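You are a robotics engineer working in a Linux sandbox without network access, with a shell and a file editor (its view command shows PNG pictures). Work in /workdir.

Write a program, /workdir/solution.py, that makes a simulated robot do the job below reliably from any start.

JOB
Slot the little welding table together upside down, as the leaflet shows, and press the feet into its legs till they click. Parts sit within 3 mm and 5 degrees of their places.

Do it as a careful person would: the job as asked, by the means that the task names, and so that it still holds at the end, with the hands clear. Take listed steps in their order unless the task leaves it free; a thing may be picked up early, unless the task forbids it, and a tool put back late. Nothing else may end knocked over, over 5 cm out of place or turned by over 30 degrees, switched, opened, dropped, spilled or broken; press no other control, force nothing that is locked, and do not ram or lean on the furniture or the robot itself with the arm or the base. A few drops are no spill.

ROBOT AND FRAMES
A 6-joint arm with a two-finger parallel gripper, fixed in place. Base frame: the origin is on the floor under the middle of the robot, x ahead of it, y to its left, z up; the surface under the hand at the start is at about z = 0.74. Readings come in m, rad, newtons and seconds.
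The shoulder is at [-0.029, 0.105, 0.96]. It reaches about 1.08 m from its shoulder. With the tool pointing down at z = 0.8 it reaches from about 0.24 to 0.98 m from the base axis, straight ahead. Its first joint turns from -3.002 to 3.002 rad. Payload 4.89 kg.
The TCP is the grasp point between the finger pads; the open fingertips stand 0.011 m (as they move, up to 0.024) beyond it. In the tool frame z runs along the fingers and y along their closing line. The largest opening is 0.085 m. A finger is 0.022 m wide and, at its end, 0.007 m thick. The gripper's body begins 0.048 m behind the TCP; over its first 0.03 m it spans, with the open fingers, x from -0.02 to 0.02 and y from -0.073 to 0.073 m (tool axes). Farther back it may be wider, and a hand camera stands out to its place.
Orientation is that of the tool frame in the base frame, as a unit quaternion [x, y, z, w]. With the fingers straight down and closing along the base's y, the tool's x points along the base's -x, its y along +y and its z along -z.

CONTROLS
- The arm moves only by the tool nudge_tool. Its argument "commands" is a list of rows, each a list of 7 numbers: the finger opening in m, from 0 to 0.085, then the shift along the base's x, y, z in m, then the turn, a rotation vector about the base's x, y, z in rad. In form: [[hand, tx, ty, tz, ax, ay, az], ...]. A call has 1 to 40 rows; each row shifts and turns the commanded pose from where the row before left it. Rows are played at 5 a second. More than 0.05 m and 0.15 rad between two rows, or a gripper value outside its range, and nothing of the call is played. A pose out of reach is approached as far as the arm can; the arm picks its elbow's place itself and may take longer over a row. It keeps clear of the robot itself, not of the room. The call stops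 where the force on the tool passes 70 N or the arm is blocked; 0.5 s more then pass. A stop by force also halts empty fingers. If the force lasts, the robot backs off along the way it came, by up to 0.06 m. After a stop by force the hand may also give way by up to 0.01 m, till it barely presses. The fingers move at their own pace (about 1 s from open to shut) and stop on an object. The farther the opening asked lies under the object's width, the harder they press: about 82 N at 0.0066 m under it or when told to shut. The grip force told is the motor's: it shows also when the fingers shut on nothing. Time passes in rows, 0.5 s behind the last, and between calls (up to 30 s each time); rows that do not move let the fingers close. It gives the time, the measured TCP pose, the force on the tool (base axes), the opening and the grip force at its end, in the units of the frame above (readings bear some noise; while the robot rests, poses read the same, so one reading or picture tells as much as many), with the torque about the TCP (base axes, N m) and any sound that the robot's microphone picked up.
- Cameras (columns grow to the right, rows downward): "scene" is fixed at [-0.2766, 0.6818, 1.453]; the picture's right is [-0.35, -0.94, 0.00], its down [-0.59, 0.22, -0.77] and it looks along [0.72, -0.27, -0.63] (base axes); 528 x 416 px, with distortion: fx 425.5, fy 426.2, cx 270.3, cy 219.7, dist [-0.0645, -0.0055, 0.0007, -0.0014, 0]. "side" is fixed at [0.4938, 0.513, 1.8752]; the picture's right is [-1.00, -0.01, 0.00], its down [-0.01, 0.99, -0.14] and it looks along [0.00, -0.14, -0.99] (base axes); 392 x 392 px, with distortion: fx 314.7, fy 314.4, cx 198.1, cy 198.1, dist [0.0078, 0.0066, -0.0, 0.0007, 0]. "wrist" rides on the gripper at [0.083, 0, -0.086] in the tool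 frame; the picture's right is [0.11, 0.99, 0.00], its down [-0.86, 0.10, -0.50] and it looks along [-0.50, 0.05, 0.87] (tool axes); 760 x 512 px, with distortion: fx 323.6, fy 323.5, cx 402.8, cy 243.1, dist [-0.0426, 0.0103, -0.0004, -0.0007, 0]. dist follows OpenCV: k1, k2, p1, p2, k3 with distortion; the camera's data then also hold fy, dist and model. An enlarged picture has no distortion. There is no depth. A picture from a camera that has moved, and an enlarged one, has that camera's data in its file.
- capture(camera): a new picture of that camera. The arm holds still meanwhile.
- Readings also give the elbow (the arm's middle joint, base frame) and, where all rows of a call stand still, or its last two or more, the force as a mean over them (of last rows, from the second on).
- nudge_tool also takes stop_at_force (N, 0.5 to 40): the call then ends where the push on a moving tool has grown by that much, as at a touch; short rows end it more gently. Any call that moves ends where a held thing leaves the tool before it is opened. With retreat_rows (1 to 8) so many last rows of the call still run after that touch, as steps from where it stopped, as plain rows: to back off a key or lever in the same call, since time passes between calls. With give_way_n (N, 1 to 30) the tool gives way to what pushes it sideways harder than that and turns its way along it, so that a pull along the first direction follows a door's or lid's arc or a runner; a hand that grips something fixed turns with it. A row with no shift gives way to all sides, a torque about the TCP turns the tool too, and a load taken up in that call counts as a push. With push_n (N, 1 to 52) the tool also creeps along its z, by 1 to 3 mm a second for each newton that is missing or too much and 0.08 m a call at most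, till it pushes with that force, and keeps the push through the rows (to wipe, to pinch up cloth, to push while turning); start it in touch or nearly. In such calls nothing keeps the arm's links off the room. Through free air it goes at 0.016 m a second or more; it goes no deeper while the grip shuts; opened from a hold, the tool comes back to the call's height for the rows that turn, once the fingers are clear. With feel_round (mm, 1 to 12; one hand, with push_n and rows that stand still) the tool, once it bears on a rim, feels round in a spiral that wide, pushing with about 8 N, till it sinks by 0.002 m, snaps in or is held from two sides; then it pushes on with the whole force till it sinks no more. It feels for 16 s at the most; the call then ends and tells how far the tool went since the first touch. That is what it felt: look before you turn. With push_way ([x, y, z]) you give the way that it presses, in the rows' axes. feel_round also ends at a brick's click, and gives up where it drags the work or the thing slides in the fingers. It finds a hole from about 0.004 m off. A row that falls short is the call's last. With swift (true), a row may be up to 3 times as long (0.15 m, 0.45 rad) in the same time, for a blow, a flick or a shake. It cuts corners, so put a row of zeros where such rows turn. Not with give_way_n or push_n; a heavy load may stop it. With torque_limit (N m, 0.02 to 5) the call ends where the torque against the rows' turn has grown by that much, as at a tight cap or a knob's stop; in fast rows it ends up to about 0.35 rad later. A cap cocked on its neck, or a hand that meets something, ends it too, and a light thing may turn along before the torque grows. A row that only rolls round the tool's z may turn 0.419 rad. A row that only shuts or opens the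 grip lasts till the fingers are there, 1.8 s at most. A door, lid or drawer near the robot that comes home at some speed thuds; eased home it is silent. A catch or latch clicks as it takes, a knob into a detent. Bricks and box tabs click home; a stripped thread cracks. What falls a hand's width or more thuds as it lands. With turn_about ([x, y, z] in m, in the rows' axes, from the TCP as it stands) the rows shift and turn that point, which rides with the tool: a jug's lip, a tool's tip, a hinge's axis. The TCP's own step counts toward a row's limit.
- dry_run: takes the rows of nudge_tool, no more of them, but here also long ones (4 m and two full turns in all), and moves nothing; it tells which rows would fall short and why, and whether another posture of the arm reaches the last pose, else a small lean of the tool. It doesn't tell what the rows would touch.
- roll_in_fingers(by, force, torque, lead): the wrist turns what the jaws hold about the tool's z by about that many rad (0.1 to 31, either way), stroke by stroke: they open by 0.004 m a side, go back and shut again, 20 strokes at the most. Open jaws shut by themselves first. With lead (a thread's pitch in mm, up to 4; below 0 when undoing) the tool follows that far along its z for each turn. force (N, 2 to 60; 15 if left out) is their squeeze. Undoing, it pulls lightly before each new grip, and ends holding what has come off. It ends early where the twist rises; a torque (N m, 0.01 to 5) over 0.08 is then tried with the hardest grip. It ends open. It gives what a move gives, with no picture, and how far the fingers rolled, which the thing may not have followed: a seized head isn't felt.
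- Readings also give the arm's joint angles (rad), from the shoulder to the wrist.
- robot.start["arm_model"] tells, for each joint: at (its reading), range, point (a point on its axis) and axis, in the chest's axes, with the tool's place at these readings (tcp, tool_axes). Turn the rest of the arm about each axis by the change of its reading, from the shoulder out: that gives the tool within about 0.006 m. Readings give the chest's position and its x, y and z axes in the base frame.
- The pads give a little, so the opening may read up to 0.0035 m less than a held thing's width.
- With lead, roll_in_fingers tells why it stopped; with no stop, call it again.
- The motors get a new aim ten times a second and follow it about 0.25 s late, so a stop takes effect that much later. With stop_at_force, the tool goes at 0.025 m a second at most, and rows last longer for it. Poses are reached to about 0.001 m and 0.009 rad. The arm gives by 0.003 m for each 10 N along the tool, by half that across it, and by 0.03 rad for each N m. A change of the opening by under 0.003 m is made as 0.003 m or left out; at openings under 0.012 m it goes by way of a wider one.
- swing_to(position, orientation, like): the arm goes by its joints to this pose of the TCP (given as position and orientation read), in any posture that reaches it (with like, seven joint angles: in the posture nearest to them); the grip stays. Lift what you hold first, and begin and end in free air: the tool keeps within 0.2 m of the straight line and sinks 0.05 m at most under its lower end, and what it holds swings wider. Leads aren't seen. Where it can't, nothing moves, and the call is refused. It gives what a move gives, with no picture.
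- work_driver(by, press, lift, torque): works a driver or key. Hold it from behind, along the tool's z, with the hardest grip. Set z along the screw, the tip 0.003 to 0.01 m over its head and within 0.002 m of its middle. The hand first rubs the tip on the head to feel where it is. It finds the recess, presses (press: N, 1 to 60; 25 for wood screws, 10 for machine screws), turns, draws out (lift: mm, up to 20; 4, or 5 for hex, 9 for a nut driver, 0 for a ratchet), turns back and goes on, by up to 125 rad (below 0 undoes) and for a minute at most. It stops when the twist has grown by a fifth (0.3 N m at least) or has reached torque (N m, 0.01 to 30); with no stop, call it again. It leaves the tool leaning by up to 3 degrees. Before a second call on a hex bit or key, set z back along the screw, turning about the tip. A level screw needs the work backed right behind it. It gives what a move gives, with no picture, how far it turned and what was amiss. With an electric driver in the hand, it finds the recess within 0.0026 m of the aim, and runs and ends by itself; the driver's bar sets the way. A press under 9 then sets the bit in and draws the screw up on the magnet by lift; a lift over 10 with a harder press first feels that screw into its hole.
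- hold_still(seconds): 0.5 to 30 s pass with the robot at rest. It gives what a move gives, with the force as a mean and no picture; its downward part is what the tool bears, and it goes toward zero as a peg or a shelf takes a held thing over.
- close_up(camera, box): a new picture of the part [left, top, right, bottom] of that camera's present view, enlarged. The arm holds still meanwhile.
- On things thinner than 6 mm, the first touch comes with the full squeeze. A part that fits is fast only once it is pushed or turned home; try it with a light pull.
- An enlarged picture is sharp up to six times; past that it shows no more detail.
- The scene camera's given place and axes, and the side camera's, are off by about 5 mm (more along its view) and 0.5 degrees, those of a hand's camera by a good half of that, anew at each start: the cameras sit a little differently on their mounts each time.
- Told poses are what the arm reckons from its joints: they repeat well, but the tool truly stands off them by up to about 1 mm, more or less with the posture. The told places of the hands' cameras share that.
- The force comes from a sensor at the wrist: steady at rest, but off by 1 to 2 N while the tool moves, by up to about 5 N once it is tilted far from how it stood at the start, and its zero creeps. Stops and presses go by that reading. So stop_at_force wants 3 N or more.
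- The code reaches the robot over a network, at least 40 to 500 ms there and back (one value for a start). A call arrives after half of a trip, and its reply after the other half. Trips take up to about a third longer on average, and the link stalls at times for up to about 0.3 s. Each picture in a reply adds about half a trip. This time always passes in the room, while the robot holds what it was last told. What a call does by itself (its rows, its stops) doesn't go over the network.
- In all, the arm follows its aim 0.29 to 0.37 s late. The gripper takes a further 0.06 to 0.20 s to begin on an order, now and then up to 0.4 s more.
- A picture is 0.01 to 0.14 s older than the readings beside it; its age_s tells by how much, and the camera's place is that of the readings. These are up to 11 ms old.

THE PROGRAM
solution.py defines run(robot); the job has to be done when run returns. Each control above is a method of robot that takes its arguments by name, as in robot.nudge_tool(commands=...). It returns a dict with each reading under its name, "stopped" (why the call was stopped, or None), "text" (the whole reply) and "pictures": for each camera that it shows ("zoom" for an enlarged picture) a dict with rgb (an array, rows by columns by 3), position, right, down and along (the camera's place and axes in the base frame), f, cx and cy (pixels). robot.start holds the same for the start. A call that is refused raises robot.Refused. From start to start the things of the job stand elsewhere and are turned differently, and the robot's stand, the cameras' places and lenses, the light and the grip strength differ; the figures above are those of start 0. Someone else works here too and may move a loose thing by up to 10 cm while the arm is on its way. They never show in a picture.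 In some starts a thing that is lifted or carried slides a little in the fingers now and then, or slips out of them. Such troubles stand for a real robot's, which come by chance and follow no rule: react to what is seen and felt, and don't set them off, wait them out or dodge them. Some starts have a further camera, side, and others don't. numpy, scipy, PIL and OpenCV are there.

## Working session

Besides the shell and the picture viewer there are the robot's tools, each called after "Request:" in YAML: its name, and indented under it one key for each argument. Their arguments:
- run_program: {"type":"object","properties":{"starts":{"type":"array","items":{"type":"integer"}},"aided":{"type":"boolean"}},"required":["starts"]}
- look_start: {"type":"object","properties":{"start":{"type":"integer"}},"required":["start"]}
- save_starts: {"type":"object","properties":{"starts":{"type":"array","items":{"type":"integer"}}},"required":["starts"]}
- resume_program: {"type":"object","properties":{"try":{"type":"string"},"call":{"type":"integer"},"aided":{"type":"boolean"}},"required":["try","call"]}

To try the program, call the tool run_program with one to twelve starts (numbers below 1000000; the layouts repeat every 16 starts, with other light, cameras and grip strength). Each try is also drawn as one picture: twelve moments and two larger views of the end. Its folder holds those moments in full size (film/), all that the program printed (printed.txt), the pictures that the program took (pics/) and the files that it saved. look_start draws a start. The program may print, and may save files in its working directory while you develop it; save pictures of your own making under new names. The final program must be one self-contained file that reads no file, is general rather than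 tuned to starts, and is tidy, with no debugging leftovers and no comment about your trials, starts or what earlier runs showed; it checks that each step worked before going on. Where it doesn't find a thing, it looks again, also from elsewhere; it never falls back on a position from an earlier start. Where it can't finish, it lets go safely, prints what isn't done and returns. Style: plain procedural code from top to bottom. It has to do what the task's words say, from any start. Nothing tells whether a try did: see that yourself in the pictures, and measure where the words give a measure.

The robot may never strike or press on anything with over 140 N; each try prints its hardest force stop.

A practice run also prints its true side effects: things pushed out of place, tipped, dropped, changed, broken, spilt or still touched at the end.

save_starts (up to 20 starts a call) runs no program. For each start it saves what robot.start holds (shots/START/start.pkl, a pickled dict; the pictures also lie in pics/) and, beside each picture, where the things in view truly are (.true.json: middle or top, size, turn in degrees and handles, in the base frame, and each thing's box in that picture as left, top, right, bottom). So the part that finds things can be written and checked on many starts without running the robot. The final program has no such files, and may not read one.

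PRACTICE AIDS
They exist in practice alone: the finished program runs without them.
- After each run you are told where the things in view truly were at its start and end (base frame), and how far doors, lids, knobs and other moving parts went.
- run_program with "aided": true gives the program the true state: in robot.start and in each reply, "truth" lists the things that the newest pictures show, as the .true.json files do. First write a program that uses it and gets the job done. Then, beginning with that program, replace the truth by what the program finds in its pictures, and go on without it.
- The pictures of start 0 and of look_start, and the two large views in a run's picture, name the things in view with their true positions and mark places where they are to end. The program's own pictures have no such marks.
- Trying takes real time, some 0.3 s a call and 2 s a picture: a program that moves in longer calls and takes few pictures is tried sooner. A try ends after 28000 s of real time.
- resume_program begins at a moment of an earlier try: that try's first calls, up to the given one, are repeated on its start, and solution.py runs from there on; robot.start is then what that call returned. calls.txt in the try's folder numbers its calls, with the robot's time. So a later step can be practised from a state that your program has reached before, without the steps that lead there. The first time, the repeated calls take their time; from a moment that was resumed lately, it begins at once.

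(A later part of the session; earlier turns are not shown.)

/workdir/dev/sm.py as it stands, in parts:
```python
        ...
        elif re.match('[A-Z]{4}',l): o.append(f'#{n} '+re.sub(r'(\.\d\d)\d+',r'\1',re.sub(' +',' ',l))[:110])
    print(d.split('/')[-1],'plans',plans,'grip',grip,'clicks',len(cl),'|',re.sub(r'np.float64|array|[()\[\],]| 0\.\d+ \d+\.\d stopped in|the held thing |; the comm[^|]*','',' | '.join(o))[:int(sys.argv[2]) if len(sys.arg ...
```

Request:
run_program:
  starts: [0,3,4,5,7,8,9,11,12,14,15]
  aided: true

```text
start 0: the program ran to its end; ended at 2898 s after 936 calls; force stops 0; side effects: none; picture: runs/015_start0/film.png
truly, at the start (base frame, m): long rib middle [0.299, 0.649, 0.767], turned -56.0 degrees; cross rib middle [0.64, 0.256, 0.771], turned -56.0 degrees; table leg middle [0.451, 0.839, 0.799], turned -50.0 degrees; long rib middle [0.336, 0.668, 0.767], turned -56.0 degrees; cross rib middle [0.663, 0.221, 0.771], turned -56.0 degrees; table leg middle [0.538, 0.771, 0.799], turned -72.0 degrees; long rib middle [0.369, 0.696, 0.767], turned -56.0 degrees; cross rib middle [0.687, 0.186, 0.771], turned -56.0 degrees; table leg middle [0.484, 0.71, 0.799], turned -99.0 degrees; long rib middle [0.4, 0.725, 0.767], turned -56.0 degrees; cross rib middle [0.711, 0.151, 0.771], turned -56.0 degrees; table leg middle [0.538, 0.716, 0.799], turned -90.0 degrees; rubber foot middle [0.57, 0.106, 0.753], turned -139.0 degrees; rubber foot middle [0.848, 0.292, 0.753], turned -128.0 degrees; rubber foot middle [0.468, 0.272, 0.753], turned -39.0 degrees; rubber foot middle [0.883, 0.201, 0.753], turned -137.0 degrees
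truly, at the end (base frame, m): long rib middle [0.569, 0.413, 0.762], turned 146.0 degrees; cross rib middle [0.53, 0.498, 0.766], turned -35.0 degrees; table leg middle [0.638, 0.345, 0.807], turned -34.0 degrees; long rib middle [0.551, 0.387, 0.762], turned 145.0 degrees; cross rib middle [0.504, 0.516, 0.766], turned -35.0 degrees; table leg middle [0.644, 0.794, 0.754], turned 115.0 degrees; long rib middle [0.624, 0.493, 0.762], turned 146.0 degrees; cross rib middle [0.663, 0.407, 0.766], turned -35.0 degrees; table leg middle [0.48, 0.454, 0.807], turned -35.0 degrees; long rib middle [0.642, 0.519, 0.762], turned 146.0 degrees; cross rib middle [0.689, 0.389, 0.766], turned -35.0 degrees; table leg middle [0.553, 0.56, 0.807], turned -125.0 degrees; rubber foot middle [0.57, 0.106, 0.753], turned -139.0 degrees; rubber foot middle [0.848, 0.292, 0.753], turned -128.0 degrees; rubber foot middle [0.468, 0.272, 0.753], turned -39.0 degrees; rubber foot middle [0.883, 0.201, 0.753], turned -137.0 degrees
)
<run_path>.Trouble: a leg could not be put into its place

start 3: the program ran to its end; ended at 2190 s after 695 calls; force stops 0; side effects: none; picture: runs/015_start3/film.png
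truly, at the start (base frame, m): long rib middle [0.384, 0.67, 0.776], turned -50.0 degrees; cross rib middle [0.763, 0.313, 0.78], turned -50.0 degrees; table leg middle [0.561, 0.885, 0.807], turned -32.0 degrees; long rib middle [0.416, 0.697, 0.776], turned -50.0 degrees; cross rib middle [0.79, 0.281, 0.78], turned -50.0 degrees; table leg middle [0.637, 0.818, 0.807], turned -54.0 degrees; long rib middle [0.448, 0.724, 0.776], turned -50.0 degrees; cross rib middle [0.817, 0.249, 0.78], turned -50.0 degrees; table leg middle [0.576, 0.789, 0.807], turned -54.0 degrees; long rib middle [0.48, 0.751, 0.776], turned -50.0 degrees; cross rib middle [0.844, 0.217, 0.78], turned -50.0 degrees; table leg middle [0.599, 0.667, 0.807], turned -48.0 degrees; rubber foot middle [0.571, 0.334, 0.761], turned -73.0 degrees; rubber foot middle [0.832, 0.1, 0.761], turned -52.0 degrees; rubber foot middle [0.87, 0.175, 0.761], turned 162.0 degrees; rubber foot middle [0.864, 0.419, 0.761], turned -75.0 degrees
truly, at the end (base frame, m): long rib middle [0.624, 0.427, 0.771], turned 159.0 degrees; cross rib middle [0.567, 0.502, 0.775], turned -22.0 degrees; table leg middle [0.706, 0.378, 0.815], turned -112.0 degrees; long rib middle [0.612, 0.398, 0.771], turned 159.0 degrees; cross rib middle [0.538, 0.513, 0.775], turned -21.0 degrees; table leg middle [0.604, 0.736, 0.762], turned -62.0 degrees; long rib middle [0.659, 0.517, 0.771], turned 159.0 degrees; cross rib middle [0.715, 0.443, 0.775], turned -22.0 degrees; table leg middle [0.576, 0.566, 0.815], turned -21.0 degrees; long rib middle [0.671, 0.546, 0.771], turned 159.0 degrees; cross rib middle [0.745, 0.432, 0.775], turned -22.0 degrees; table leg middle [0.529, 0.447, 0.815], turned -22.0 degrees; rubber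 foot middle [0.571, 0.334, 0.761], turned -73.0 degrees; rubber foot middle [0.832, 0.1, 0.761], turned -52.0 degrees; rubber foot middle [0.87, 0.175, 0.761], turned 162.0 degrees; rubber foot middle [0.864, 0.419, 0.761], turned -75.0 degrees
)
<run_path>.Trouble: a leg could not be put into its place

start 4: the program ran to its end; ended at 882 s after 394 calls; force stops 0; side effects: none; picture: runs/015_start4/film.png
truly, at the start (base frame, m): long rib middle [0.196, 0.73, 0.774], turned -47.0 degrees; cross rib middle [0.596, 0.391, 0.777], turned -47.0 degrees; table leg middle [0.223, 0.927, 0.803], turned -57.0 degrees; long rib middle [0.225, 0.757, 0.774], turned -47.0 degrees; cross rib middle [0.623, 0.362, 0.777], turned -47.0 degrees; table leg middle [0.473, 0.929, 0.803], turned -49.0 degrees; long rib middle [0.254, 0.784, 0.774], turned -47.0 degrees; cross rib middle [0.65, 0.334, 0.777], turned -47.0 degrees; table leg middle [0.335, 0.82, 0.803], turned -51.0 degrees; long rib middle [0.282, 0.811, 0.774], turned -47.0 degrees; cross rib middle [0.677, 0.305, 0.777], turned -47.0 degrees; table leg middle [0.53, 0.745, 0.803], turned -32.0 degrees; rubber foot middle [0.824, 0.341, 0.76], turned -166.0 degrees; rubber foot middle [0.615, 0.455, 0.76], turned 96.0 degrees; rubber foot middle [0.667, 0.602, 0.76], turned -115.0 degrees; rubber foot middle [0.46, 0.381, 0.76], turned -51.0 degrees
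truly, at the end (base frame, m): long rib middle [0.397, 0.559, 0.769], turned -99.0 degrees; cross rib middle [0.453, 0.626, 0.773], turned -99.0 degrees; table leg middle [0.369, 0.473, 0.811], turned -9.0 degrees; long rib middle [0.368, 0.564, 0.769], turned -99.0 degrees; cross rib middle [0.458, 0.655, 0.773], turned -99.0 degrees; table leg middle [0.487, 0.453, 0.811], turned -9.0 degrees; long rib middle [0.486, 0.545, 0.769], turned -99.0 degrees; cross rib middle [0.43, 0.478, 0.773], turned -99.0 degrees; table leg middle [0.516, 0.631, 0.811], turned -9.0 degrees; long rib middle [0.516, 0.54, 0.769], turned -99.0 degrees; cross rib middle [0.425, 0.448, 0.773], turned -99.0 degrees; table leg middle [0.397, 0.651, 0.811], turned -9.0 degrees; rubber foot middle [0.397, 0.651, 0.868], turned -99.0 degrees; rubber foot middle [0.487, 0.453, 0.868], turned -43.0 degrees; rubber foot middle [0.516, 0.631, 0.868], turned -67.0 degrees; rubber foot middle [0.369, 0.473, 0.868], turned -5.0 degrees

start 5: the program ran to its end; ended at 1193 s after 530 calls; force stops 0; side effects: none; picture: runs/015_start5/film.png
truly, at the start (base frame, m): long rib middle [0.071, 0.681, 0.76], turned -40.0 degrees; cross rib middle [0.509, 0.394, 0.763], turned -40.0 degrees; table leg middle [0.169, 0.957, 0.79], turned -55.0 degrees; long rib middle [0.097, 0.712, 0.76], turned -40.0 degrees; cross rib middle [0.54, 0.368, 0.763], turned -40.0 degrees; table leg middle [0.239, 0.867, 0.79], turned -65.0 degrees; long rib middle [0.123, 0.742, 0.76], turned -40.0 degrees; cross rib middle [0.571, 0.342, 0.763], turned -40.0 degrees; table leg middle [0.371, 0.771, 0.79], turned -44.0 degrees; long rib middle [0.149, 0.773, 0.76], turned -40.0 degrees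; cross rib middle [0.602, 0.317, 0.763], turned -40.0 degrees; table leg middle [0.318, 0.753, 0.79], turned -39.0 degrees; rubber foot middle [0.634, 0.582, 0.746], turned -156.0 degrees; rubber foot middle [0.598, 0.198, 0.746], turned -37.0 degrees; rubber foot middle [0.776, 0.358, 0.746], turned 147.0 degrees; rubber foot middle [0.603, 0.487, 0.746], turned -82.0 degrees
truly, at the end (base frame, m): long rib middle [0.382, 0.584, 0.755], turned -175.0 degrees; cross rib middle [0.462, 0.544, 0.758], turned 5.0 degrees; table leg middle [0.3, 0.47, 0.798], turned -86.0 degrees; long rib middle [0.38, 0.614, 0.755], turned -175.0 degrees; cross rib middle [0.492, 0.546, 0.758], turned 5.0 degrees; table leg middle [0.29, 0.592, 0.798], turned -86.0 degrees; long rib middle [0.39, 0.491, 0.755], turned -176.0 degrees; cross rib middle [0.31, 0.532, 0.758], turned 5.0 degrees; table leg middle [0.483, 0.484, 0.798], turned -86.0 degrees; long rib middle [0.392, 0.461, 0.755], turned -175.0 degrees; cross rib middle [0.279, 0.529, 0.758], turned 4.0 degrees; table leg middle [0.473, 0.607, 0.798], turned -85.0 degrees; rubber foot middle [0.3, 0.47, 0.856], turned 153.0 degrees; rubber foot middle [0.29, 0.592, 0.856], turned 61.0 degrees; rubber foot middle [0.473, 0.607, 0.856], turned 141.0 degrees; rubber foot middle [0.483, 0.484, 0.856], turned -100.0 degrees

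start 7: the program ran to its end; ended at 1382 s after 451 calls; force stops 0; side effects: ts long3 was dropped, not set down; picture: runs/015_start7/film.png
truly, at the start (base frame, m): long rib middle [0.241, 0.714, 0.774], turned -49.0 degrees; cross rib middle [0.629, 0.357, 0.777], turned -49.0 degrees; table leg middle [0.314, 0.957, 0.801], turned -89.0 degrees; long rib middle [0.269, 0.739, 0.774], turned -49.0 degrees; cross rib middle [0.654, 0.329, 0.777], turned -49.0 degrees; table leg middle [0.447, 0.848, 0.801], turned -35.0 degrees; long rib middle [0.297, 0.763, 0.774], turned -49.0 degrees; cross rib middle [0.678, 0.301, 0.777], turned -49.0 degrees; table leg middle [0.501, 0.805, 0.801], turned -89.0 degrees; long rib middle [0.325, 0.788, 0.774], turned -49.0 degrees; cross rib middle [0.703, 0.273, 0.777], turned -49.0 degrees; table leg middle [0.384, 0.635, 0.801], turned -64.0 degrees; rubber foot middle [0.726, 0.509, 0.761], turned 89.0 degrees; rubber foot middle [0.467, 0.333, 0.761], turned -66.0 degrees; rubber foot middle [0.628, 0.14, 0.761], turned -37.0 degrees; rubber foot middle [0.844, 0.268, 0.761], turned 150.0 degrees
truly, at the end (base frame, m): long rib middle [0.536, 0.56, 0.769], turned 156.0 degrees; cross rib middle [0.629, 0.357, 0.777], turned -49.0 degrees; table leg middle [0.314, 0.957, 0.801], turned -89.0 degrees; long rib middle [0.524, 0.535, 0.769], turned 156.0 degrees; cross rib middle [0.654, 0.329, 0.777], turned -49.0 degrees; table leg middle [0.526, 0.845, 0.762], turned -130.0 degrees; long rib middle [0.57, 0.639, 0.769], turned 156.0 degrees; cross rib middle [0.678, 0.301, 0.777], turned -49.0 degrees; table leg middle [0.501, 0.805, 0.801], turned -89.0 degrees; long rib middle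 [0.442, 0.779, 0.768], turned -86.0 degrees; cross rib middle [0.703, 0.273, 0.777], turned -49.0 degrees; table leg middle [0.384, 0.635, 0.801], turned -64.0 degrees; rubber foot middle [0.726, 0.509, 0.761], turned 89.0 degrees; rubber foot middle [0.467, 0.333, 0.761], turned -66.0 degrees; rubber foot middle [0.628, 0.14, 0.761], turned -37.0 degrees; rubber foot middle [0.844, 0.268, 0.761], turned 150.0 degrees
n_path>.Trouble: a long rib could not be put into its place

start 8: the program ran to its end; ended at 939 s after 462 calls; force stops 0; side effects: none; picture: runs/015_start8/film.png
truly, at the start (base frame, m): long rib middle [0.262, 0.612, 0.771], turned -46.0 degrees; cross rib middle [0.663, 0.275, 0.775], turned -46.0 degrees; table leg middle [0.48, 0.833, 0.8], turned -38.0 degrees; long rib middle [0.29, 0.639, 0.771], turned -46.0 degrees; cross rib middle [0.69, 0.247, 0.775], turned -46.0 degrees; table leg middle [0.394, 0.774, 0.8], turned -70.0 degrees; long rib middle [0.319, 0.666, 0.771], turned -46.0 degrees; cross rib middle [0.717, 0.218, 0.775], turned -46.0 degrees; table leg middle [0.483, 0.627, 0.8], turned -48.0 degrees; long rib middle [0.347, 0.694, 0.771], turned -46.0 degrees; cross rib middle [0.745, 0.19, 0.775], turned -46.0 degrees; table leg middle [0.612, 0.625, 0.8], turned -93.0 degrees; rubber foot middle [0.503, 0.723, 0.758], turned 157.0 degrees; rubber foot middle [0.512, 0.274, 0.758], turned -154.0 degrees; rubber foot middle [0.773, 0.486, 0.758], turned 153.0 degrees; rubber foot middle [0.744, 0.416, 0.758], turned -2.0 degrees
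truly, at the end (base frame, m): long rib middle [0.544, 0.39, 0.766], turned 173.0 degrees; cross rib middle [0.475, 0.444, 0.77], turned -7.0 degrees; table leg middle [0.646, 0.484, 0.808], turned -97.0 degrees; long rib middle [0.541, 0.36, 0.766], turned 173.0 degrees; cross rib middle [0.446, 0.447, 0.77], turned -7.0 degrees; table leg middle [0.468, 0.505, 0.808], turned -7.0 degrees; long rib middle [0.555, 0.48, 0.766], turned 173.0 degrees; cross rib middle [0.623, 0.425, 0.77], turned -7.0 degrees; table leg middle [0.453, 0.386, 0.808], turned -97.0 degrees; long rib middle [0.558, 0.509, 0.766], turned 173.0 degrees; cross rib middle [0.653, 0.422, 0.77], turned -7.0 degrees; table leg middle [0.632, 0.364, 0.808], turned -97.0 degrees; rubber foot middle [0.453, 0.386, 0.865], turned 107.0 degrees; rubber foot middle [0.468, 0.505, 0.865], turned -88.0 degrees; rubber foot middle [0.632, 0.364, 0.865], turned 119.0 degrees; rubber foot middle [0.646, 0.484, 0.865], turned -4.0 degrees

start 9: the program ran to its end; ended at 995 s after 420 calls; force stops 0; side effects: none; picture: runs/015_start9/film.png
truly, at the start (base frame, m): long rib middle [0.288, 0.676, 0.759], turned -44.0 degrees; cross rib middle [0.703, 0.35, 0.762], turned -44.0 degrees; table leg middle [0.398, 0.872, 0.786], turned -68.0 degrees; long rib middle [0.314, 0.702, 0.759], turned -44.0 degrees; cross rib middle [0.722, 0.316, 0.762], turned -45.0 degrees; table leg middle [0.409, 0.811, 0.786], turned -48.0 degrees; long rib middle [0.34, 0.729, 0.759], turned -44.0 degrees; cross rib middle [0.756, 0.298, 0.762], turned -44.0 degrees; table leg middle [0.426, 0.759, 0.786], turned -38.0 degrees; long rib middle [0.366, 0.755, 0.759], turned -44.0 degrees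; cross rib middle [0.782, 0.272, 0.762], turned -44.0 degrees; table leg middle [0.452, 0.649, 0.786], turned -80.0 degrees; rubber foot middle [0.817, 0.525, 0.746], turned 32.0 degrees; rubber foot middle [0.446, 0.481, 0.746], turned 29.0 degrees; rubber foot middle [0.757, 0.508, 0.746], turned -88.0 degrees; rubber foot middle [0.926, 0.457, 0.746], turned -81.0 degrees
truly, at the end (base frame, m): long rib middle [0.539, 0.498, 0.754], turned -56.0 degrees; cross rib middle [0.536, 0.58, 0.757], turned -56.0 degrees; table leg middle [0.668, 0.484, 0.794], turned -56.0 degrees; long rib middle [0.516, 0.483, 0.754], turned -57.0 degrees; cross rib middle [0.52, 0.603, 0.757], turned -57.0 degrees; table leg middle [0.576, 0.623, 0.794], turned -56.0 degrees; long rib middle [0.61, 0.545, 0.754], turned -57.0 degrees; cross rib middle [0.613, 0.463, 0.757], turned -56.0 degrees; table leg middle [0.482, 0.561, 0.794], turned -56.0 degrees; long rib middle [0.633, 0.561, 0.754], turned -57.0 degrees; cross rib middle [0.628, 0.44, 0.757], turned -57.0 degrees; table leg middle [0.574, 0.421, 0.794], turned -57.0 degrees; rubber foot middle [0.574, 0.421, 0.847], turned 32.0 degrees; rubber foot middle [0.482, 0.561, 0.847], turned 20.0 degrees; rubber foot middle [0.576, 0.623, 0.847], turned -100.0 degrees; rubber foot middle [0.668, 0.484, 0.847], turned -79.0 degrees

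start 11: the program ran to its end; ended at 940 s after 443 calls; force stops 0; side effects: none; picture: runs/015_start11/film.png
truly, at the start (base frame, m): long rib middle [0.316, 0.593, 0.759], turned -55.0 degrees; cross rib middle [0.66, 0.199, 0.762], turned -55.0 degrees; table leg middle [0.407, 0.791, 0.788], turned -36.0 degrees; long rib middle [0.349, 0.616, 0.759], turned -55.0 degrees; cross rib middle [0.683, 0.166, 0.762], turned -55.0 degrees; table leg middle [0.444, 0.686, 0.788], turned -65.0 degrees; long rib middle [0.382, 0.639, 0.759], turned -55.0 degrees; cross rib middle [0.706, 0.133, 0.762], turned -55.0 degrees; table leg middle [0.571, 0.699, 0.788], turned -81.0 degrees; long rib middle [0.415, 0.661, 0.759], turned -55.0 degrees; cross rib middle [0.729, 0.1, 0.762], turned -55.0 degrees; table leg middle [0.629, 0.59, 0.788], turned -35.0 degrees; rubber foot middle [0.754, 0.377, 0.745], turned -127.0 degrees; rubber foot middle [0.802, 0.24, 0.745], turned -160.0 degrees; rubber foot middle [0.983, 0.244, 0.745], turned -164.0 degrees; rubber foot middle [0.571, 0.038, 0.745], turned 172.0 degrees
truly, at the end (base frame, m): long rib middle [0.518, 0.394, 0.754], turned -110.0 degrees; cross rib middle [0.587, 0.45, 0.757], turned -110.0 degrees; table leg middle [0.535, 0.484, 0.797], turned -20.0 degrees; long rib middle [0.489, 0.404, 0.754], turned -110.0 degrees; cross rib middle [0.598, 0.478, 0.757], turned -110.0 degrees; table leg middle [0.473, 0.314, 0.797], turned -110.0 degrees; long rib middle [0.604, 0.362, 0.754], turned -110.0 degrees; cross rib middle [0.535, 0.307, 0.757], turned -110.0 degrees; table leg middle [0.586, 0.272, 0.797], turned -110.0 degrees; long rib middle [0.633, 0.352, 0.754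], turned -110.0 degrees; cross rib middle [0.524, 0.278, 0.757], turned -110.0 degrees; table leg middle [0.649, 0.443, 0.797], turned -20.0 degrees; rubber foot middle [0.535, 0.484, 0.854], turned -75.0 degrees; rubber foot middle [0.649, 0.443, 0.854], turned -105.0 degrees; rubber foot middle [0.586, 0.272, 0.854], turned 168.0 degrees; rubber foot middle [0.473, 0.314, 0.854], turned 166.0 degrees

start 12: the program ran to its end; ended at 875 s after 386 calls; force stops 0; side effects: none; picture: runs/015_start12/film.png
truly, at the start (base frame, m): long rib middle [0.192, 0.631, 0.763], turned -45.0 degrees; cross rib middle [0.605, 0.304, 0.767], turned -45.0 degrees; table leg middle [0.209, 0.856, 0.791], turned -41.0 degrees; long rib middle [0.219, 0.658, 0.763], turned -45.0 degrees; cross rib middle [0.631, 0.277, 0.767], turned -45.0 degrees; table leg middle [0.366, 0.842, 0.791], turned -64.0 degrees; long rib middle [0.246, 0.685, 0.763], turned -45.0 degrees; cross rib middle [0.658, 0.251, 0.767], turned -45.0 degrees; table leg middle [0.357, 0.715, 0.791], turned -2.0 degrees; long rib middle [0.272, 0.712, 0.763], turned -45.0 degrees; cross rib middle [0.685, 0.224, 0.767], turned -45.0 degrees; table leg middle [0.427, 0.674, 0.791], turned 9.0 degrees; rubber foot middle [0.413, 0.312, 0.75], turned -163.0 degrees; rubber foot middle [0.719, 0.421, 0.75], turned -169.0 degrees; rubber foot middle [0.642, 0.406, 0.75], turned 151.0 degrees; rubber foot middle [0.543, 0.289, 0.75], turned -156.0 degrees
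truly, at the end (base frame, m): long rib middle [0.486, 0.497, 0.758], turned 128.0 degrees; cross rib middle [0.477, 0.581, 0.762], turned -52.0 degrees; table leg middle [0.423, 0.557, 0.799], turned -52.0 degrees; long rib middle [0.464, 0.48, 0.758], turned 128.0 degrees; cross rib middle [0.459, 0.603, 0.762], turned -52.0 degrees; table leg middle [0.528, 0.42, 0.799], turned -52.0 degrees; long rib middle [0.555, 0.55, 0.758], turned 128.0 degrees; cross rib middle [0.564, 0.467, 0.762], turned -52.0 degrees; table leg middle [0.514, 0.627, 0.799], turned -53.0 degrees; long rib middle [0.577, 0.568, 0.758], turned 128.0 degrees; cross rib middle [0.582, 0.444, 0.762], turned -52.0 degrees; table leg middle [0.618, 0.491, 0.799], turned 38.0 degrees; rubber foot middle [0.514, 0.627, 0.853], turned -150.0 degrees; rubber foot middle [0.423, 0.557, 0.853], turned -156.0 degrees; rubber foot middle [0.528, 0.42, 0.853], turned 133.0 degrees; rubber foot middle [0.618, 0.491, 0.853], turned -80.0 degrees

start 14: the program ran to its end; ended at 641 s after 293 calls; force stops 0; side effects: none; picture: runs/015_start14/film.png
truly, at the start (base frame, m): long rib middle [0.373, 0.548, 0.767], turned -57.0 degrees; cross rib middle [0.704, 0.14, 0.771], turned -57.0 degrees; table leg middle [0.42, 0.756, 0.796], turned -33.0 degrees; long rib middle [0.406, 0.569, 0.767], turned -57.0 degrees; cross rib middle [0.725, 0.107, 0.771], turned -57.0 degrees; table leg middle [0.594, 0.647, 0.796], turned -37.0 degrees; long rib middle [0.438, 0.59, 0.767], turned -57.0 degrees; cross rib middle [0.741, 0.071, 0.771], turned -57.0 degrees; table leg middle [0.527, 0.613, 0.796], turned -46.0 degrees; long rib middle [0.47, 0.61, 0.767], turned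 -57.0 degrees; cross rib middle [0.768, 0.031, 0.771], turned -68.0 degrees; table leg middle [0.598, 0.593, 0.796], turned -79.0 degrees; rubber foot middle [0.75, 0.258, 0.754], turned -19.0 degrees; rubber foot middle [1.011, 0.164, 0.754], turned -133.0 degrees; rubber foot middle [0.688, -0.05, 0.754], turned -132.0 degrees; rubber foot middle [0.88, -0.034, 0.754], turned -11.0 degrees
truly, at the end (base frame, m): long rib middle [0.579, 0.312, 0.762], turned -97.0 degrees; cross rib middle [0.704, 0.14, 0.771], turned -57.0 degrees; table leg middle [0.42, 0.756, 0.796], turned -33.0 degrees; long rib middle [0.551, 0.315, 0.762], turned -97.0 degrees; cross rib middle [0.725, 0.107, 0.771], turned -57.0 degrees; table leg middle [0.594, 0.647, 0.796], turned -37.0 degrees; long rib middle [0.667, 0.302, 0.762], turned -97.0 degrees; cross rib middle [0.741, 0.071, 0.771], turned -57.0 degrees; table leg middle [0.527, 0.613, 0.796], turned -46.0 degrees; long rib middle [0.696, 0.298, 0.762], turned -97.0 degrees; cross rib middle [0.767, 0.031, 0.771], turned -68.0 degrees; table leg middle [0.598, 0.593, 0.796], turned -79.0 degrees; rubber foot middle [0.75, 0.258, 0.754], turned -19.0 degrees; rubber foot middle [1.011, 0.164, 0.754], turned -133.0 degrees; rubber foot middle [0.688, -0.05, 0.754], turned -132.0 degrees; rubber foot middle [0.88, -0.034, 0.754], turned -11.0 degrees
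_path>.Trouble: a cross rib could not be put into its place

start 15: the program ran to its end; ended at 2913 s after 845 calls; force stops 0; side effects: none; picture: runs/015_start15/film.png
truly, at the start (base frame, m): long rib middle [0.225, 0.659, 0.764], turned -46.0 degrees; cross rib middle [0.628, 0.328, 0.768], turned -46.0 degrees; table leg middle [0.227, 0.872, 0.795], turned -73.0 degrees; long rib middle [0.255, 0.688, 0.764], turned -46.0 degrees; cross rib middle [0.657, 0.298, 0.768], turned -46.0 degrees; table leg middle [0.325, 0.824, 0.795], turned -47.0 degrees; long rib middle [0.285, 0.716, 0.764], turned -46.0 degrees; cross rib middle [0.685, 0.268, 0.768], turned -46.0 degrees; table leg middle [0.388, 0.774, 0.795], turned -33.0 degrees; long rib middle [0.315, 0.745, 0.764], turned -46.0 degrees; cross rib middle [0.714, 0.238, 0.768], turned -46.0 degrees; table leg middle [0.444, 0.71, 0.795], turned -40.0 degrees; rubber foot middle [0.41, 0.431, 0.75], turned 166.0 degrees; rubber foot middle [0.475, 0.327, 0.75], turned -11.0 degrees; rubber foot middle [0.567, 0.349, 0.75], turned 7.0 degrees; rubber foot middle [0.743, 0.489, 0.75], turned -118.0 degrees
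truly, at the end (base frame, m): long rib middle [0.18, 0.62, 0.74], turned -51.0 degrees; cross rib middle [0.628, 0.328, 0.768], turned -46.0 degrees; table leg middle [0.227, 0.872, 0.795], turned -73.0 degrees; long rib middle [0.483, 0.49, 0.759], turned 134.0 degrees; cross rib middle [0.657, 0.298, 0.768], turned -46.0 degrees; table leg middle [0.325, 0.824, 0.795], turned -47.0 degrees; long rib middle [0.46, 0.469, 0.759], turned 134.0 degrees; cross rib middle [0.685, 0.268, 0.768], turned -46.0 degrees; table leg middle [0.388, 0.774, 0.795], turned -33.0 degrees; long rib middle [0.552, 0.556, 0.759], turned 134.0 degrees; cross rib middle [0.714, 0.238, 0.768], turned -46.0 degrees; table leg middle [0.444, 0.71, 0.795], turned -40.0 degrees; rubber foot middle [0.41, 0.431, 0.75], turned 166.0 degrees; rubber foot middle [0.475, 0.327, 0.75], turned -11.0 degrees; rubber foot middle [0.567, 0.349, 0.75], turned 7.0 degrees; rubber foot middle [0.743, 0.489, 0.75], turned -118.0 degrees
n_path>.Trouble: a long rib could not be put into its place
```

```bash
cd /workdir && python3 dev/sm.py 015 | sed 's/np.float64//g; s/the held thing left the tool[^|]*/LEFT /g; s/array//g'
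```

```text
015_start0 plans 20 grip 79.3 clicks [] | #132 REGRIP 10.712 | #206 hand cro 0.40 x-0.0 z0.0 p-0 T[-0.2, -0.5, -3.4, 0.0] | #208 pushed cro 2.5208 | #212 REGRIP 2.6099 | #217 hand cro 0.40 x-0.0 z0.0 p0 T[0.2, -0.2, -0.8, 0.0] | #237 hand cro 0.40 x-0.0 z0.0 p0 T[0.5, 0.2, -0.6, 0.0] | #257 hand cro 0.40 x-0.0 z0.0 p0 T[-0.0, 0.2, -0.4, 0.0] | #277 hand cro 0.40 x-0.0 z0.0 p0 T[0.9, -0.0, -0.6, 0.0] | #320 hand leg 1.00 x0.5 z-3.4 p3 T[0.7, 0.7, -0.5, 0.0] | #341  0.0176 0.1 stopped in row 8: LEFT | #341 LOST leg 0.2526 | #346 SEARCH leg | #352 FALLEN [((0.81), ([ 0.2, 1.3, 0.8, 90. ]))] | #375 plan leg [] | #375 SEARCH leg | #381 FALLEN [((0.5), ([ 132.3, -204.5, 94.2, 0. ]))] | #381 WIDER | #413 FALLEN [((0.54), ([ 97.6, -214.8, 91.1, 0. ]))] | #419 FALLEN [((0.48), ([ 153. , -76.8, -188.1, 0. ]))] | #425 FALLEN [((0.41), ([133.1, 91.7, 218.2, 90. ]))] | #431 FALLEN [((0.38), ([-83.4, 151.3, 113.1, 0. ]))] | #437 FALLEN [((0.42), ([30.6, 29.4, 56.4, 0. ]))] | #443 FALLEN [((0.51), ([ 19.1, -32.9, -65.9, 0. ]))] | #449 FALLEN [((0.6), ([229.5, 198. , 126.3, 0. ]))] | #449 plan leg [] | #449 SEARCH leg | #455 FALLEN [((0.48), ([-134.3, 136.5, 108. , 0. ]))] | #455 WIDER | #483 FALLEN [((0.49), ([ -17.3, -163.5, -107.3, 0. ]))] | #489 FALLEN [((0.54), ([198.2, 123.2, 113.1, 0. ]))] | #495 FALLEN [((0.55), ([-137.3, 126.9, 135.9, 0. ]))] | #501 FALLEN [((0.55), ([-59.5, 121.7, 65.4, 0. ]))] | #507 FALLEN [((0.4), ([ 7.5, 11.3, -34.2, 0. ]))] | #513 FALLEN [((0.5), ([-29.2, -42.2, -21.4, 0. ]))] | #519 FALLEN [((0.64), ([-224.9, -202. , 120.3, 0. ]))] | #519 plan leg [] | #519 SEARCH leg | #525 FALLEN [((0.45), ([-147.1, 126.3, 99.4, 0. ]))] | #525 WIDER | #557 FALLEN [((0.46), ([-140.3, 192. , 96.4, 0. ]))] | #563 FALLEN [((0.55), ([-210.8, 124.2, 116.1, 0. ]))]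 | #569 FALLEN [((0.41), ([-133.4, -36. , 226.2, 90. ]))] | #575 FALLEN [((0.52), ([-116.4, -68.7, 65.8, 0. ]))] | #581 FALLEN [((0.44), ([-10.3, -27. , -40.5, 0. ]))] | #587 FALLEN [((0.51), ([ 46.9, -28.8, -20.7, 0. ]))] | #593 FALLEN [((0.53), ([-137.7, -145.2, -239.7, 0. ]))] | #593 plan leg [] | #593 SEARCH leg | #599 FALLEN [((0.49), ([-139.7, -129.5, 109.4, 0. ]))] | #599 WIDER | #623 FALLEN [((0.45), ([216.1, 85.4, 105.9, 0. ]))] | #629 FALLEN [((0.49), ([188.5, 138.9, 112.3, 0. ]))] | #635 FALLEN [((0.41), ([ 90.3, 72.8, 236.5, 90. ]))] | #641 FALLEN [((0.54), ([-71.4, 115.9, 65.3, 0. ]))] | #647 FALLEN [((0.42), ([47. , 25.8, 75.7, 0. ]))] | #653 FALLEN [((0.55), ([-37.8, 31.5, -19.8, 0. ]))] | #659 FALLEN [((0.61), ([224.6, 203.8, 123.2, 0. ]))] | #659 plan leg [] | #659 SEARCH leg | #665 FALLEN [((0.47), ([ -38.1, -160.7, -106.7, 0. ]))] | #665 WIDER | #693 FALLEN [((0.5), ([-174.2, -52.6, 110.6, 0. ]))] | #699 FALLEN [((0.53), ([270.5, 154.9, 122.9, 0. ]))] | #705 FALLEN [((0.42), ([-162.6, 140.7, 255.7, 90. ]))] | #711 FALLEN [((0.51), ([116.9, 67.5, 66.1, 0. ]))] | #717 FALLEN [((0.49), ([-29.9, 28.7, 44.1, 0. ]))] | #723 FALLEN [((0.56), ([-40.1, 30.5, -76.7, 0. ]))] | #729 FALLEN [((0.55), ([-47.8, 244.6, 78.2, 0. ]))] | #729 plan leg [] | #729 SEARCH leg | #735 FALLEN [((0.49), ([-236.3, -44.8, 99.2, 0. ]))] | #735 WIDER | #759 FALLEN [((0.58), ([ 21.9, 163.1, 132.3, 0. ]))] | #765 FALLEN [((0.51), ([-186.4, -145.6, 118.4, 0. ]))] | #771 FALLEN [((0.4), ([-167.4, -121.1, 246.7, 90. ]))] | #777 FALLEN [((0.52), ([113.6, 72.4, 66.9, 0. ]))] | #783 FALLEN [((0.42), ([45.7, 35.5, 74.5, 0. ]))] | #789 FALLEN [((0.52), ([-28.3, -41.5, -76.8, 0. ]))] | #795 FALLEN [((0.68), ([-226.8, -198.6, 124.8, 0. ]))] | #795 plan leg [] | #795 SEARCH leg | #801 FALLEN [((0.48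), ([217. , 84.6, 106.4, 0. ]))] | #801 WIDER | #833 FALLEN [((0.56), ([ 14.8, 166.2, 129.3, 0. ]))] | #839 FALLEN [((0.53), ([ 12.4, 173.9, -203.2, 0. ]))] | #845 FALLEN [((0.42), ([-94.1, 135.6, 220.8, 90. ]))] | #851 FALLEN [((0.55), ([-139.7, -20.9, 59.6, 0. ]))] | #857 FALLEN [((0.41), ([ 13.2, -7.1, -33.8, 0. ]))] | #863 FALLEN [((0.53), ([ 32.2, -31.3, -19.3, 0. ]))] | #869 FALLEN [((0.49), ([ 140.4, 98.1, -275.9, 0. ]))] | #869 plan leg [] | #869 SEARCH leg | #875 FALLEN [((0.52), ([ 46.1, -238. , 95. , 0. ]))] | #875 WIDER | #899 FALLEN [((0.52), ([ -49.7, -159.9, 128.4, 0. ]))] | #905 FALLEN [((0.47), ([-135.6, 109.9, -187.3, 0. ]))] | #911 FALLEN [((0.41), ([-141.3, -166.6, 252.6, 90. ]))] | #917 FALLEN [((0.48), ([ 108.8, -132.3, 119.6, 0. ]))] | #923 FALLEN [((0.45), ([-28.9, 37. , 37.9, 0. ]))] | #929 FALLEN [((0.54), ([-31.6, 35.7, -16.3, 0. ]))] | #936 FALLEN [((0.59), ([-191.4, 226.2, 120.3, 0. ]))]
015_start3 plans 20 grip 31.0 clicks [] | #49  0.0 24.9 stopped in row 4: LEFT | #49 LOST long rib 0.188 | #54 SEARCH long rib | #123 REGRIP 3.3962 | #236 pushed cro 3.2161 | #240 REGRIP 2.9812 | #316 pushed leg -2.2805 | #332  0.0172 0.1 stopped in row 8: LEFT | #332 LOST leg 0.2451 | #337 SEARCH leg | #343 FALLEN [((0.93), ([-0.2, -1.6, 1. , 90. ]))] | #343 plan leg [] | #343 SEARCH leg | #349 FALLEN [((0.44), ([113.2, 49.7, 200.1, 90. ]))] | #349 WIDER | #373 FALLEN [((0.41), ([-46.3, 118.6, 202.6, 90. ]))] | #379 FALLEN [((0.57), ([-257.5, -60.2, 100.3, 0. ]))] | #385 FALLEN [((0.43), ([138. , 90.4, -85.8, 90. ]))] | #391 FALLEN [((0.9), ([ 2.2, 0.4, 0.8, 90. ]))] | #391 plan leg [] | #391 SEARCH leg | #397 FALLEN [((0.38), ([-118.8, -50.4, 201.3, 90. ]))] | #397 WIDER | #421 FALLEN [((0.53), ([-241.7, 125. , 62. , 0. ]))] | #427 FALLEN [((0.56), ([ 141.2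, -60.7, -238.6, 0. ]))] | #433 FALLEN [((0.44), ([-94.9, 135.1, -85.9, 90. ]))] | #439 FALLEN [((0.88), ([-2.4, -0.4, 0.7, 90. ]))] | #439 plan leg [] | #439 SEARCH leg | #445 FALLEN [((0.54), ([ 241.6, -124.1, 62.3, 0. ]))] | #445 WIDER | #473 FALLEN [((0.44), ([-64.5, 242.7, 70.7, 0. ]))] | #479 FALLEN [((0.6), ([-128.4, 221.4, 81.9, 0. ]))] | #485 FALLEN [((0.42), ([-133.9, -96.7, -85.5, 90. ]))] | #491 FALLEN [((0.87), ([-1.3, -0.2, 1. , 90. ]))] | #491 plan leg [] | #491 SEARCH leg | #497 FALLEN [((0.44), ([ 74.2, -122.7, 189.5, 90. ]))] | #497 WIDER | #525 FALLEN [((0.44), ([-122.8, -75.9, 188.5, 90. ]))] | #531 FALLEN [((0.58), ([ -94.5, -155.7, -221.5, 0. ]))] | #537 FALLEN [((0.48), ([-14. , 109.8, 222.2, 90. ]))] | #543 FALLEN [((0.79), ([ 1.6, -0. , 0.9, 90. ]))] | #543 plan leg [] | #543 SEARCH leg | #549 FALLEN [((0.44), ([-211.6, -117.3, 77.3, 0. ]))] | #549 WIDER | #573 FALLEN [((0.44), ([-123. , -71.6, 190.3, 90. ]))] | #579 FALLEN [((0.62), ([250. , 77.9, 77.5, 0. ]))] | #585 FALLEN [((0.45), ([135.1, 95.1, -86.1, 90. ]))] | #591 FALLEN [((0.87), ([-0.6, 3.1, 0.6, 90. ]))] | #591 plan leg [] | #591 SEARCH leg | #597 FALLEN [((0.41), ([120.4, 47.5, 196.7, 90. ]))] | #597 WIDER | #625 FALLEN [((0.44), ([240.7, 75.7, 73.1, 0. ]))] | #631 FALLEN [((0.57), ([-228.8, -118.6, 73.8, 0. ]))] | #637 FALLEN [((0.42), ([168.2, 2.4, -86.8, 90. ]))] | #643 FALLEN [((0.9), ([ 0.3, -1.9, 1. , 90. ]))] | #643 plan leg [] | #643 SEARCH leg | #649 FALLEN [((0.35), ([120.4, 47.5, 207.1, 90. ]))] | #649 WIDER | #677 FALLEN [((0.46), ([242. , 97.9, 48.5, 0. ]))] | #683 FALLEN [((0.61), ([-250.7, -78.3, 77.8, 0. ]))] | #689 FALLEN [((0.42), ([168.6, -3. , -85.9, 90. ]))] | #695 FALLEN [((0.86), ([-0. , -1.5, 0.9, 90. ]))]
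015_start4 plans 16 grip 53.3 clicks [1, 1, 2, 2] | #393 DONE | #394 FINAL [1.3 1.5 1.1 0. ]
015_start5 plans 17 grip 33.3 clicks [45, 41, 42, 46] | #97 hand lon 0.73 x-1.0 z0.0 p0 T[-0.8, -0.5, -16.2, 1.0] | #104 REGRIP 16.7135 | #342 NOCLICK [-1.7, -2.6, 39.9] | #390 NOCLICK [-2.0, -1.6, 39.2] | #424 SEARCH foot | #455 NOCLICK [-1.9, -2.3, 41.1] | #490 pushed foo 5.9066 | #506 NOCLICK [-2.1, -3.4, 40.8] | #529 DONE | #530 FINAL [2. 1.2 1.1 1. ]
015_start7 plans 11 grip 41.1 clicks [] | #162  0.0 35.1 stopped in row 6: LEFT | #162 LOST long rib 0.186 | #167 SEARCH long rib | #173 FALLEN [((0.89), ([-0.7, -1.3, -0.6, 90. ]))] | #173 plan lon (0.72, 0.0, 0) | #179 EDGE -2.3448 | #183  0.0211 0.0 stopped in row 10: LEFT | #184 TIPPED 0.0211 | #185 LOST long rib 0.4201 | #190 SEARCH long rib | #196 FALLEN [((0.4), ([ 0.2, -10.9, 6.1, 0. ]))] | #196 WIDER | #246 FALLEN [((0.4), ([ 0.2, -10.8, 6.2, 0. ]))] | #252 FALLEN [((0.47), ([ 5.4, -9.5, 5.1, 0. ]))] | #258 FALLEN [((0.54), ([ -51. , -111. , -65.1, 0. ]))] | #264 FALLEN [((0.44), ([-16.1, 317. , -70.9, 0. ]))] | #267 reach | #268 reach | #272 FALLEN [] | #278 FALLEN [((0.4), ([281.5, 236.9, 26.3, 0. ]))] | #284 FALLEN [((0.37), ([ 3.6, -8.3, 7.6, 0. ]))] | #284 plan lon [] | #284 SEARCH long rib | #290 FALLEN [((0.61), ([ 32.5, 113.4, 70.4, 0. ]))] | #290 WIDER | #348 FALLEN [((0.64), ([-23.3, 115.6, 60.7, 0. ]))] | #348 plan lon (0.59, 0.1, -40) | #350 look lon [0.0, -0.2, 0.0, -0.0] | #351 SEARCH long rib | #357 FALLEN [((0.65), ([ 0.4, 129.5, 47.4, 0. ]))] | #357 plan lon [] | #357 SEARCH long rib | #363 FALLEN [((0.62), ([ -2.9, 116.6, 60. , 0. ]))] | #363 WIDER | #412 FALLEN [((0.55), ([ 7.2, 115.8, 70.6, 0. ]))] | #418 FALLEN [((0.49), ([ 16.4, 134.7, 30.6, 0. ]))] | #424 FALLEN [((0.33), ([ 90.4, -63.2, 149.3, 0.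 ]))] | #430 FALLEN [((0.64), ([-2.6, 1.1, 8.7, 0. ]))] | #430 plan lon [] | #430 SEARCH long rib | #436 FALLEN [((0.66), ([-42.4, 115.5, 59.9, 0. ]))] | #436 plan lon (0.5, 0.1, -2) | #438 look lon [0.2, 0.3, -0.4, -0.0] | #439 SEARCH long rib | #445 FALLEN [((0.66), ([ -70.8, -128.9, -27.1, 0. ]))] | #445 plan lon [] | #445 SEARCH long rib | #451 FALLEN [((0.64), ([-23.5, 113.3, 70.8, 0. ]))]
015_start8 plans 17 grip 82.3 clicks [37, -2, 40, 36] | #76  0.0 59.8 stopped in row 5: LEFT | #76 LOST long rib 0.1873 | #81 SEARCH long rib | #87 FALLEN [((0.87), ([-0.2, -0.6, -0.3, 90. ]))] | #93 EDGE -6.9997 | #100 TIPPED 0.0034 | #105 REGRIP -1.4116 | #241 pushed cro 2.623 | #245 REGRIP 2.7289 | #270 hand leg 0.68 x-2.8 z-6.3 p3 T[2.7, -0.2, 4.8, 1.0] | #275 pushed leg -4.765 | #461 DONE | #462 FINAL [0.9 0.6 0.6 0. ]
015_start9 plans 17 grip 32.1 clicks [1, 2, 0, 1] | #219 hand leg 1.00 x0.2 z-11.0 p-5 T[-0.7, -0.6, 1.3, 0.0] | #299 look leg [0.4, 0.1, -0.5, -0.2] | #299 SEARCH leg | #305 FALLEN [((0.45), ([-67.4, -16.7, 129.5, 0. ]))] | #305 WIDER | #317 look leg [0.7, 2.1, 0.9, 5.6] | #419 DONE | #420 FINAL [1.4 1.2 1.5 0. ]
015_start11 plans 17 grip 33.8 clicks [0, 1, 2, 1] | #149  0.0 24.2 stopped in row 9: LEFT | #149 LOST long rib 0.0835 | #154 SEARCH long rib | #160 FALLEN [((0.8), ([ 0.2, 0.9, -0.3, 3. ]))] | #172 REGRIP 0.3023 | #442 DONE | #443 FINAL [1.1 1.5 1. 0. ]
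015_start12 plans 16 grip 63.3 clicks [2, 3, 2, 2] | #385 DONE | #386 FINAL [1.9 2. 0.6 0. ]
015_start14 plans 12 grip 65.3 clicks [] | #140 STUCK [0.8, 0.1, -2.7] | #146 SEARCH cross rib | #160 STUCK [0.0, -0.4, 0.6] | #166 SEARCH cross rib | #180 STUCK [4.4, -1.4, 0.2] | #186 SEARCH cross rib | #201 STUCK [0.8, 0.7, 0.4] | #207 SEARCH cross rib | #221 STUCK [0.2, 0.7, 0.7] | #227 SEARCH cross rib | #241 STUCK [0.2, -0.6, -2.1] | #247 SEARCH cross rib | #261 STUCK [0.0, -0.5, -3.0] | #267 SEARCH cross rib | #281 STUCK [5.4, -1.5, 0.3] | #287 SEARCH cross rib
015_start15 plans 12 grip 82.5 clicks [] | #49  0.0 67.9 stopped in row 5: LEFT | #49 LOST long rib 0.1864 | #54 SEARCH long rib | #60 FALLEN [((0.91), ([ 0.2, -0.8, -0.7, 90. ]))] | #106 plan lon (1.11, 0.1, -1) | #129 plan lon [] | #129 SEARCH long rib | #135 FALLEN [((0.3), ([ -5.1, -12.2, 36.5, 0. ]))] | #135 WIDER | #191 FALLEN [((0.34), ([ 3.5, 48.3, -91.5, 0. ]))] | #197 FALLEN [((0.3), ([ -12.6, -98.5, -155.6, 0. ]))] | #203 FALLEN [((0.37), ([ -83. , -189.3, -72.8, 0. ]))] | #209 FALLEN [((0.43), ([-157.3, 47.3, -91.3, 0. ]))] | #215 FALLEN [((0.67), ([ 1.7, -0.5, -0.7, 90. ]))] | #215 plan lon [] | #215 SEARCH long rib | #221 FALLEN [((0.32), ([ -5.5, -13.2, 35.9, 0. ]))] | #221 WIDER | #273 FALLEN [((0.31), ([ -5.3, -12.4, 36.1, 0. ]))] | #279 FALLEN [((0.3), ([ 4.1, -40.6, 214.7, 0. ]))] | #285 FALLEN [((0.37), ([-99.1, 189.4, 55.5, 0. ]))] | #291 FALLEN [((0.33), ([-116.5, 54.6, -89.2, 0. ]))] | #297 FALLEN [((0.67), ([ 1.4, -0.8, -0.4, 90. ]))] | #297 plan lon [] | #297 SEARCH long rib | #303 FALLEN [((0.29), ([-52.4, -22.7, 76.3, 0. ]))] | #303 WIDER | #363 FALLEN [((0.34), ([-133.9, -70.6, -12.7, 0. ]))] | #369 FALLEN [((0.3), ([ -0.1, 100.5, 162.8, 0. ]))] | #375 FALLEN [((0.37), ([-119.4, -27.5, 109.9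, 0. ]))] | #381 FALLEN [((0.33), ([-146.8, 25.1, -101.5, 0. ]))] | #387 FALLEN [((0.66), ([ 1.3, 0. , -0.4, 90. ]))] | #387 plan lon [] | #387 SEARCH long rib | #393 FALLEN [((0.29), ([ -5.2, -12.1, 36.4, 0. ]))] | #393 WIDER | #453 FALLEN [((0.28), ([ 3.6, -12.8, 36.1, 0. ]))] | #459 FALLEN [((0.3), ([ 3.2, -3.9, -207.6, 0. ]))] | #465 FALLEN [((0.29), ([ 41.4, -77.7, -165.7, 0. ]))] | #471 FALLEN [((0.38), ([-157.7, 50.4, -90.1, 0. ]))] | #477 FALLEN [((0.65), ([ 1.4, -0.9, -0.3, 90. ]))] | #477 plan lon [] | #477 SEARCH long rib | #483 FALLEN [((0.28), ([-44.5, 24.8, -67.9, 0. ]))] | #483 WIDER | #539 FALLEN [((0.29), ([ -5.2, -11.8, 36.1, 0. ]))] | #545 FALLEN [((0.3), ([ 1.5, 34.1, -206.5, 0. ]))] | #551 FALLEN [((0.54), ([-25. , -94.8, 2.7, 0. ]))] | #557 FALLEN [((0.37), ([-149.9, 44.9, -94.3, 0. ]))] | #563 FALLEN [((0.65), ([ 1.3, -0.4, -0.3, 90. ]))] | #563 plan lon [] | #563 SEARCH long rib | #569 FALLEN [((0.29), ([-52.5, -23. , 76.2, 0. ]))] | #569 WIDER | #625 FALLEN [((0.32), ([ -4.9, 39. , -96.2, 0. ]))] | #631 FALLEN [((0.38), ([-208.2, 128.2, 3.6, 0. ]))] | #637 FALLEN [((0.3), ([-180. , -190.8, -11.7, 0. ]))] | #643 FALLEN [((0.35), ([-167.1, -54.8, 94.7, 0. ]))] | #649 FALLEN [((0.66), ([ 1.3, 0.4, -0.2, 90. ]))] | #649 plan lon [] | #649 SEARCH long rib | #655 FALLEN [((0.3), ([ -5.2, -11.8, 36.2, 0. ]))] | #655 WIDER | #723 FALLEN [((0.29), ([ -5. , -11.7, 36.2, 0. ]))] | #729 FALLEN [((0.29), ([ 11. , -98.9, -156.5, 0. ]))] | #735 FALLEN [((0.36), ([-104.9, -189.3, -81.6, 0. ]))] | #741 FALLEN [((0.33), ([-165.8, -5.9, 109.1, 0. ]))] | #747 FALLEN [((0.67), ([ 1.3, 0.1, -0.4, 90. ]))] | #747 plan lon [] | #747 SEARCH long rib | #753 FALLEN [((0.31), ([-117.4, 22.1, -102.5, 0. ]))] | #753 WIDER | #821 FALLEN [((0.32), ([-117.5, 2.1, -103.7, 0. ]))]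 | #827 FALLEN [((0.35), ([ 50.8, 191.7, 92.7, 0. ]))] | #833 FALLEN [((0.31), ([-167.6, -191. , -12.7, 0. ]))] | #839 FALLEN [((0.46), ([-158.5, -79.8, -21.9, 0. ]))] | #845 FALLEN [((0.65), ([ 1.4, -1.1, -0.4, 90. ]))]
```

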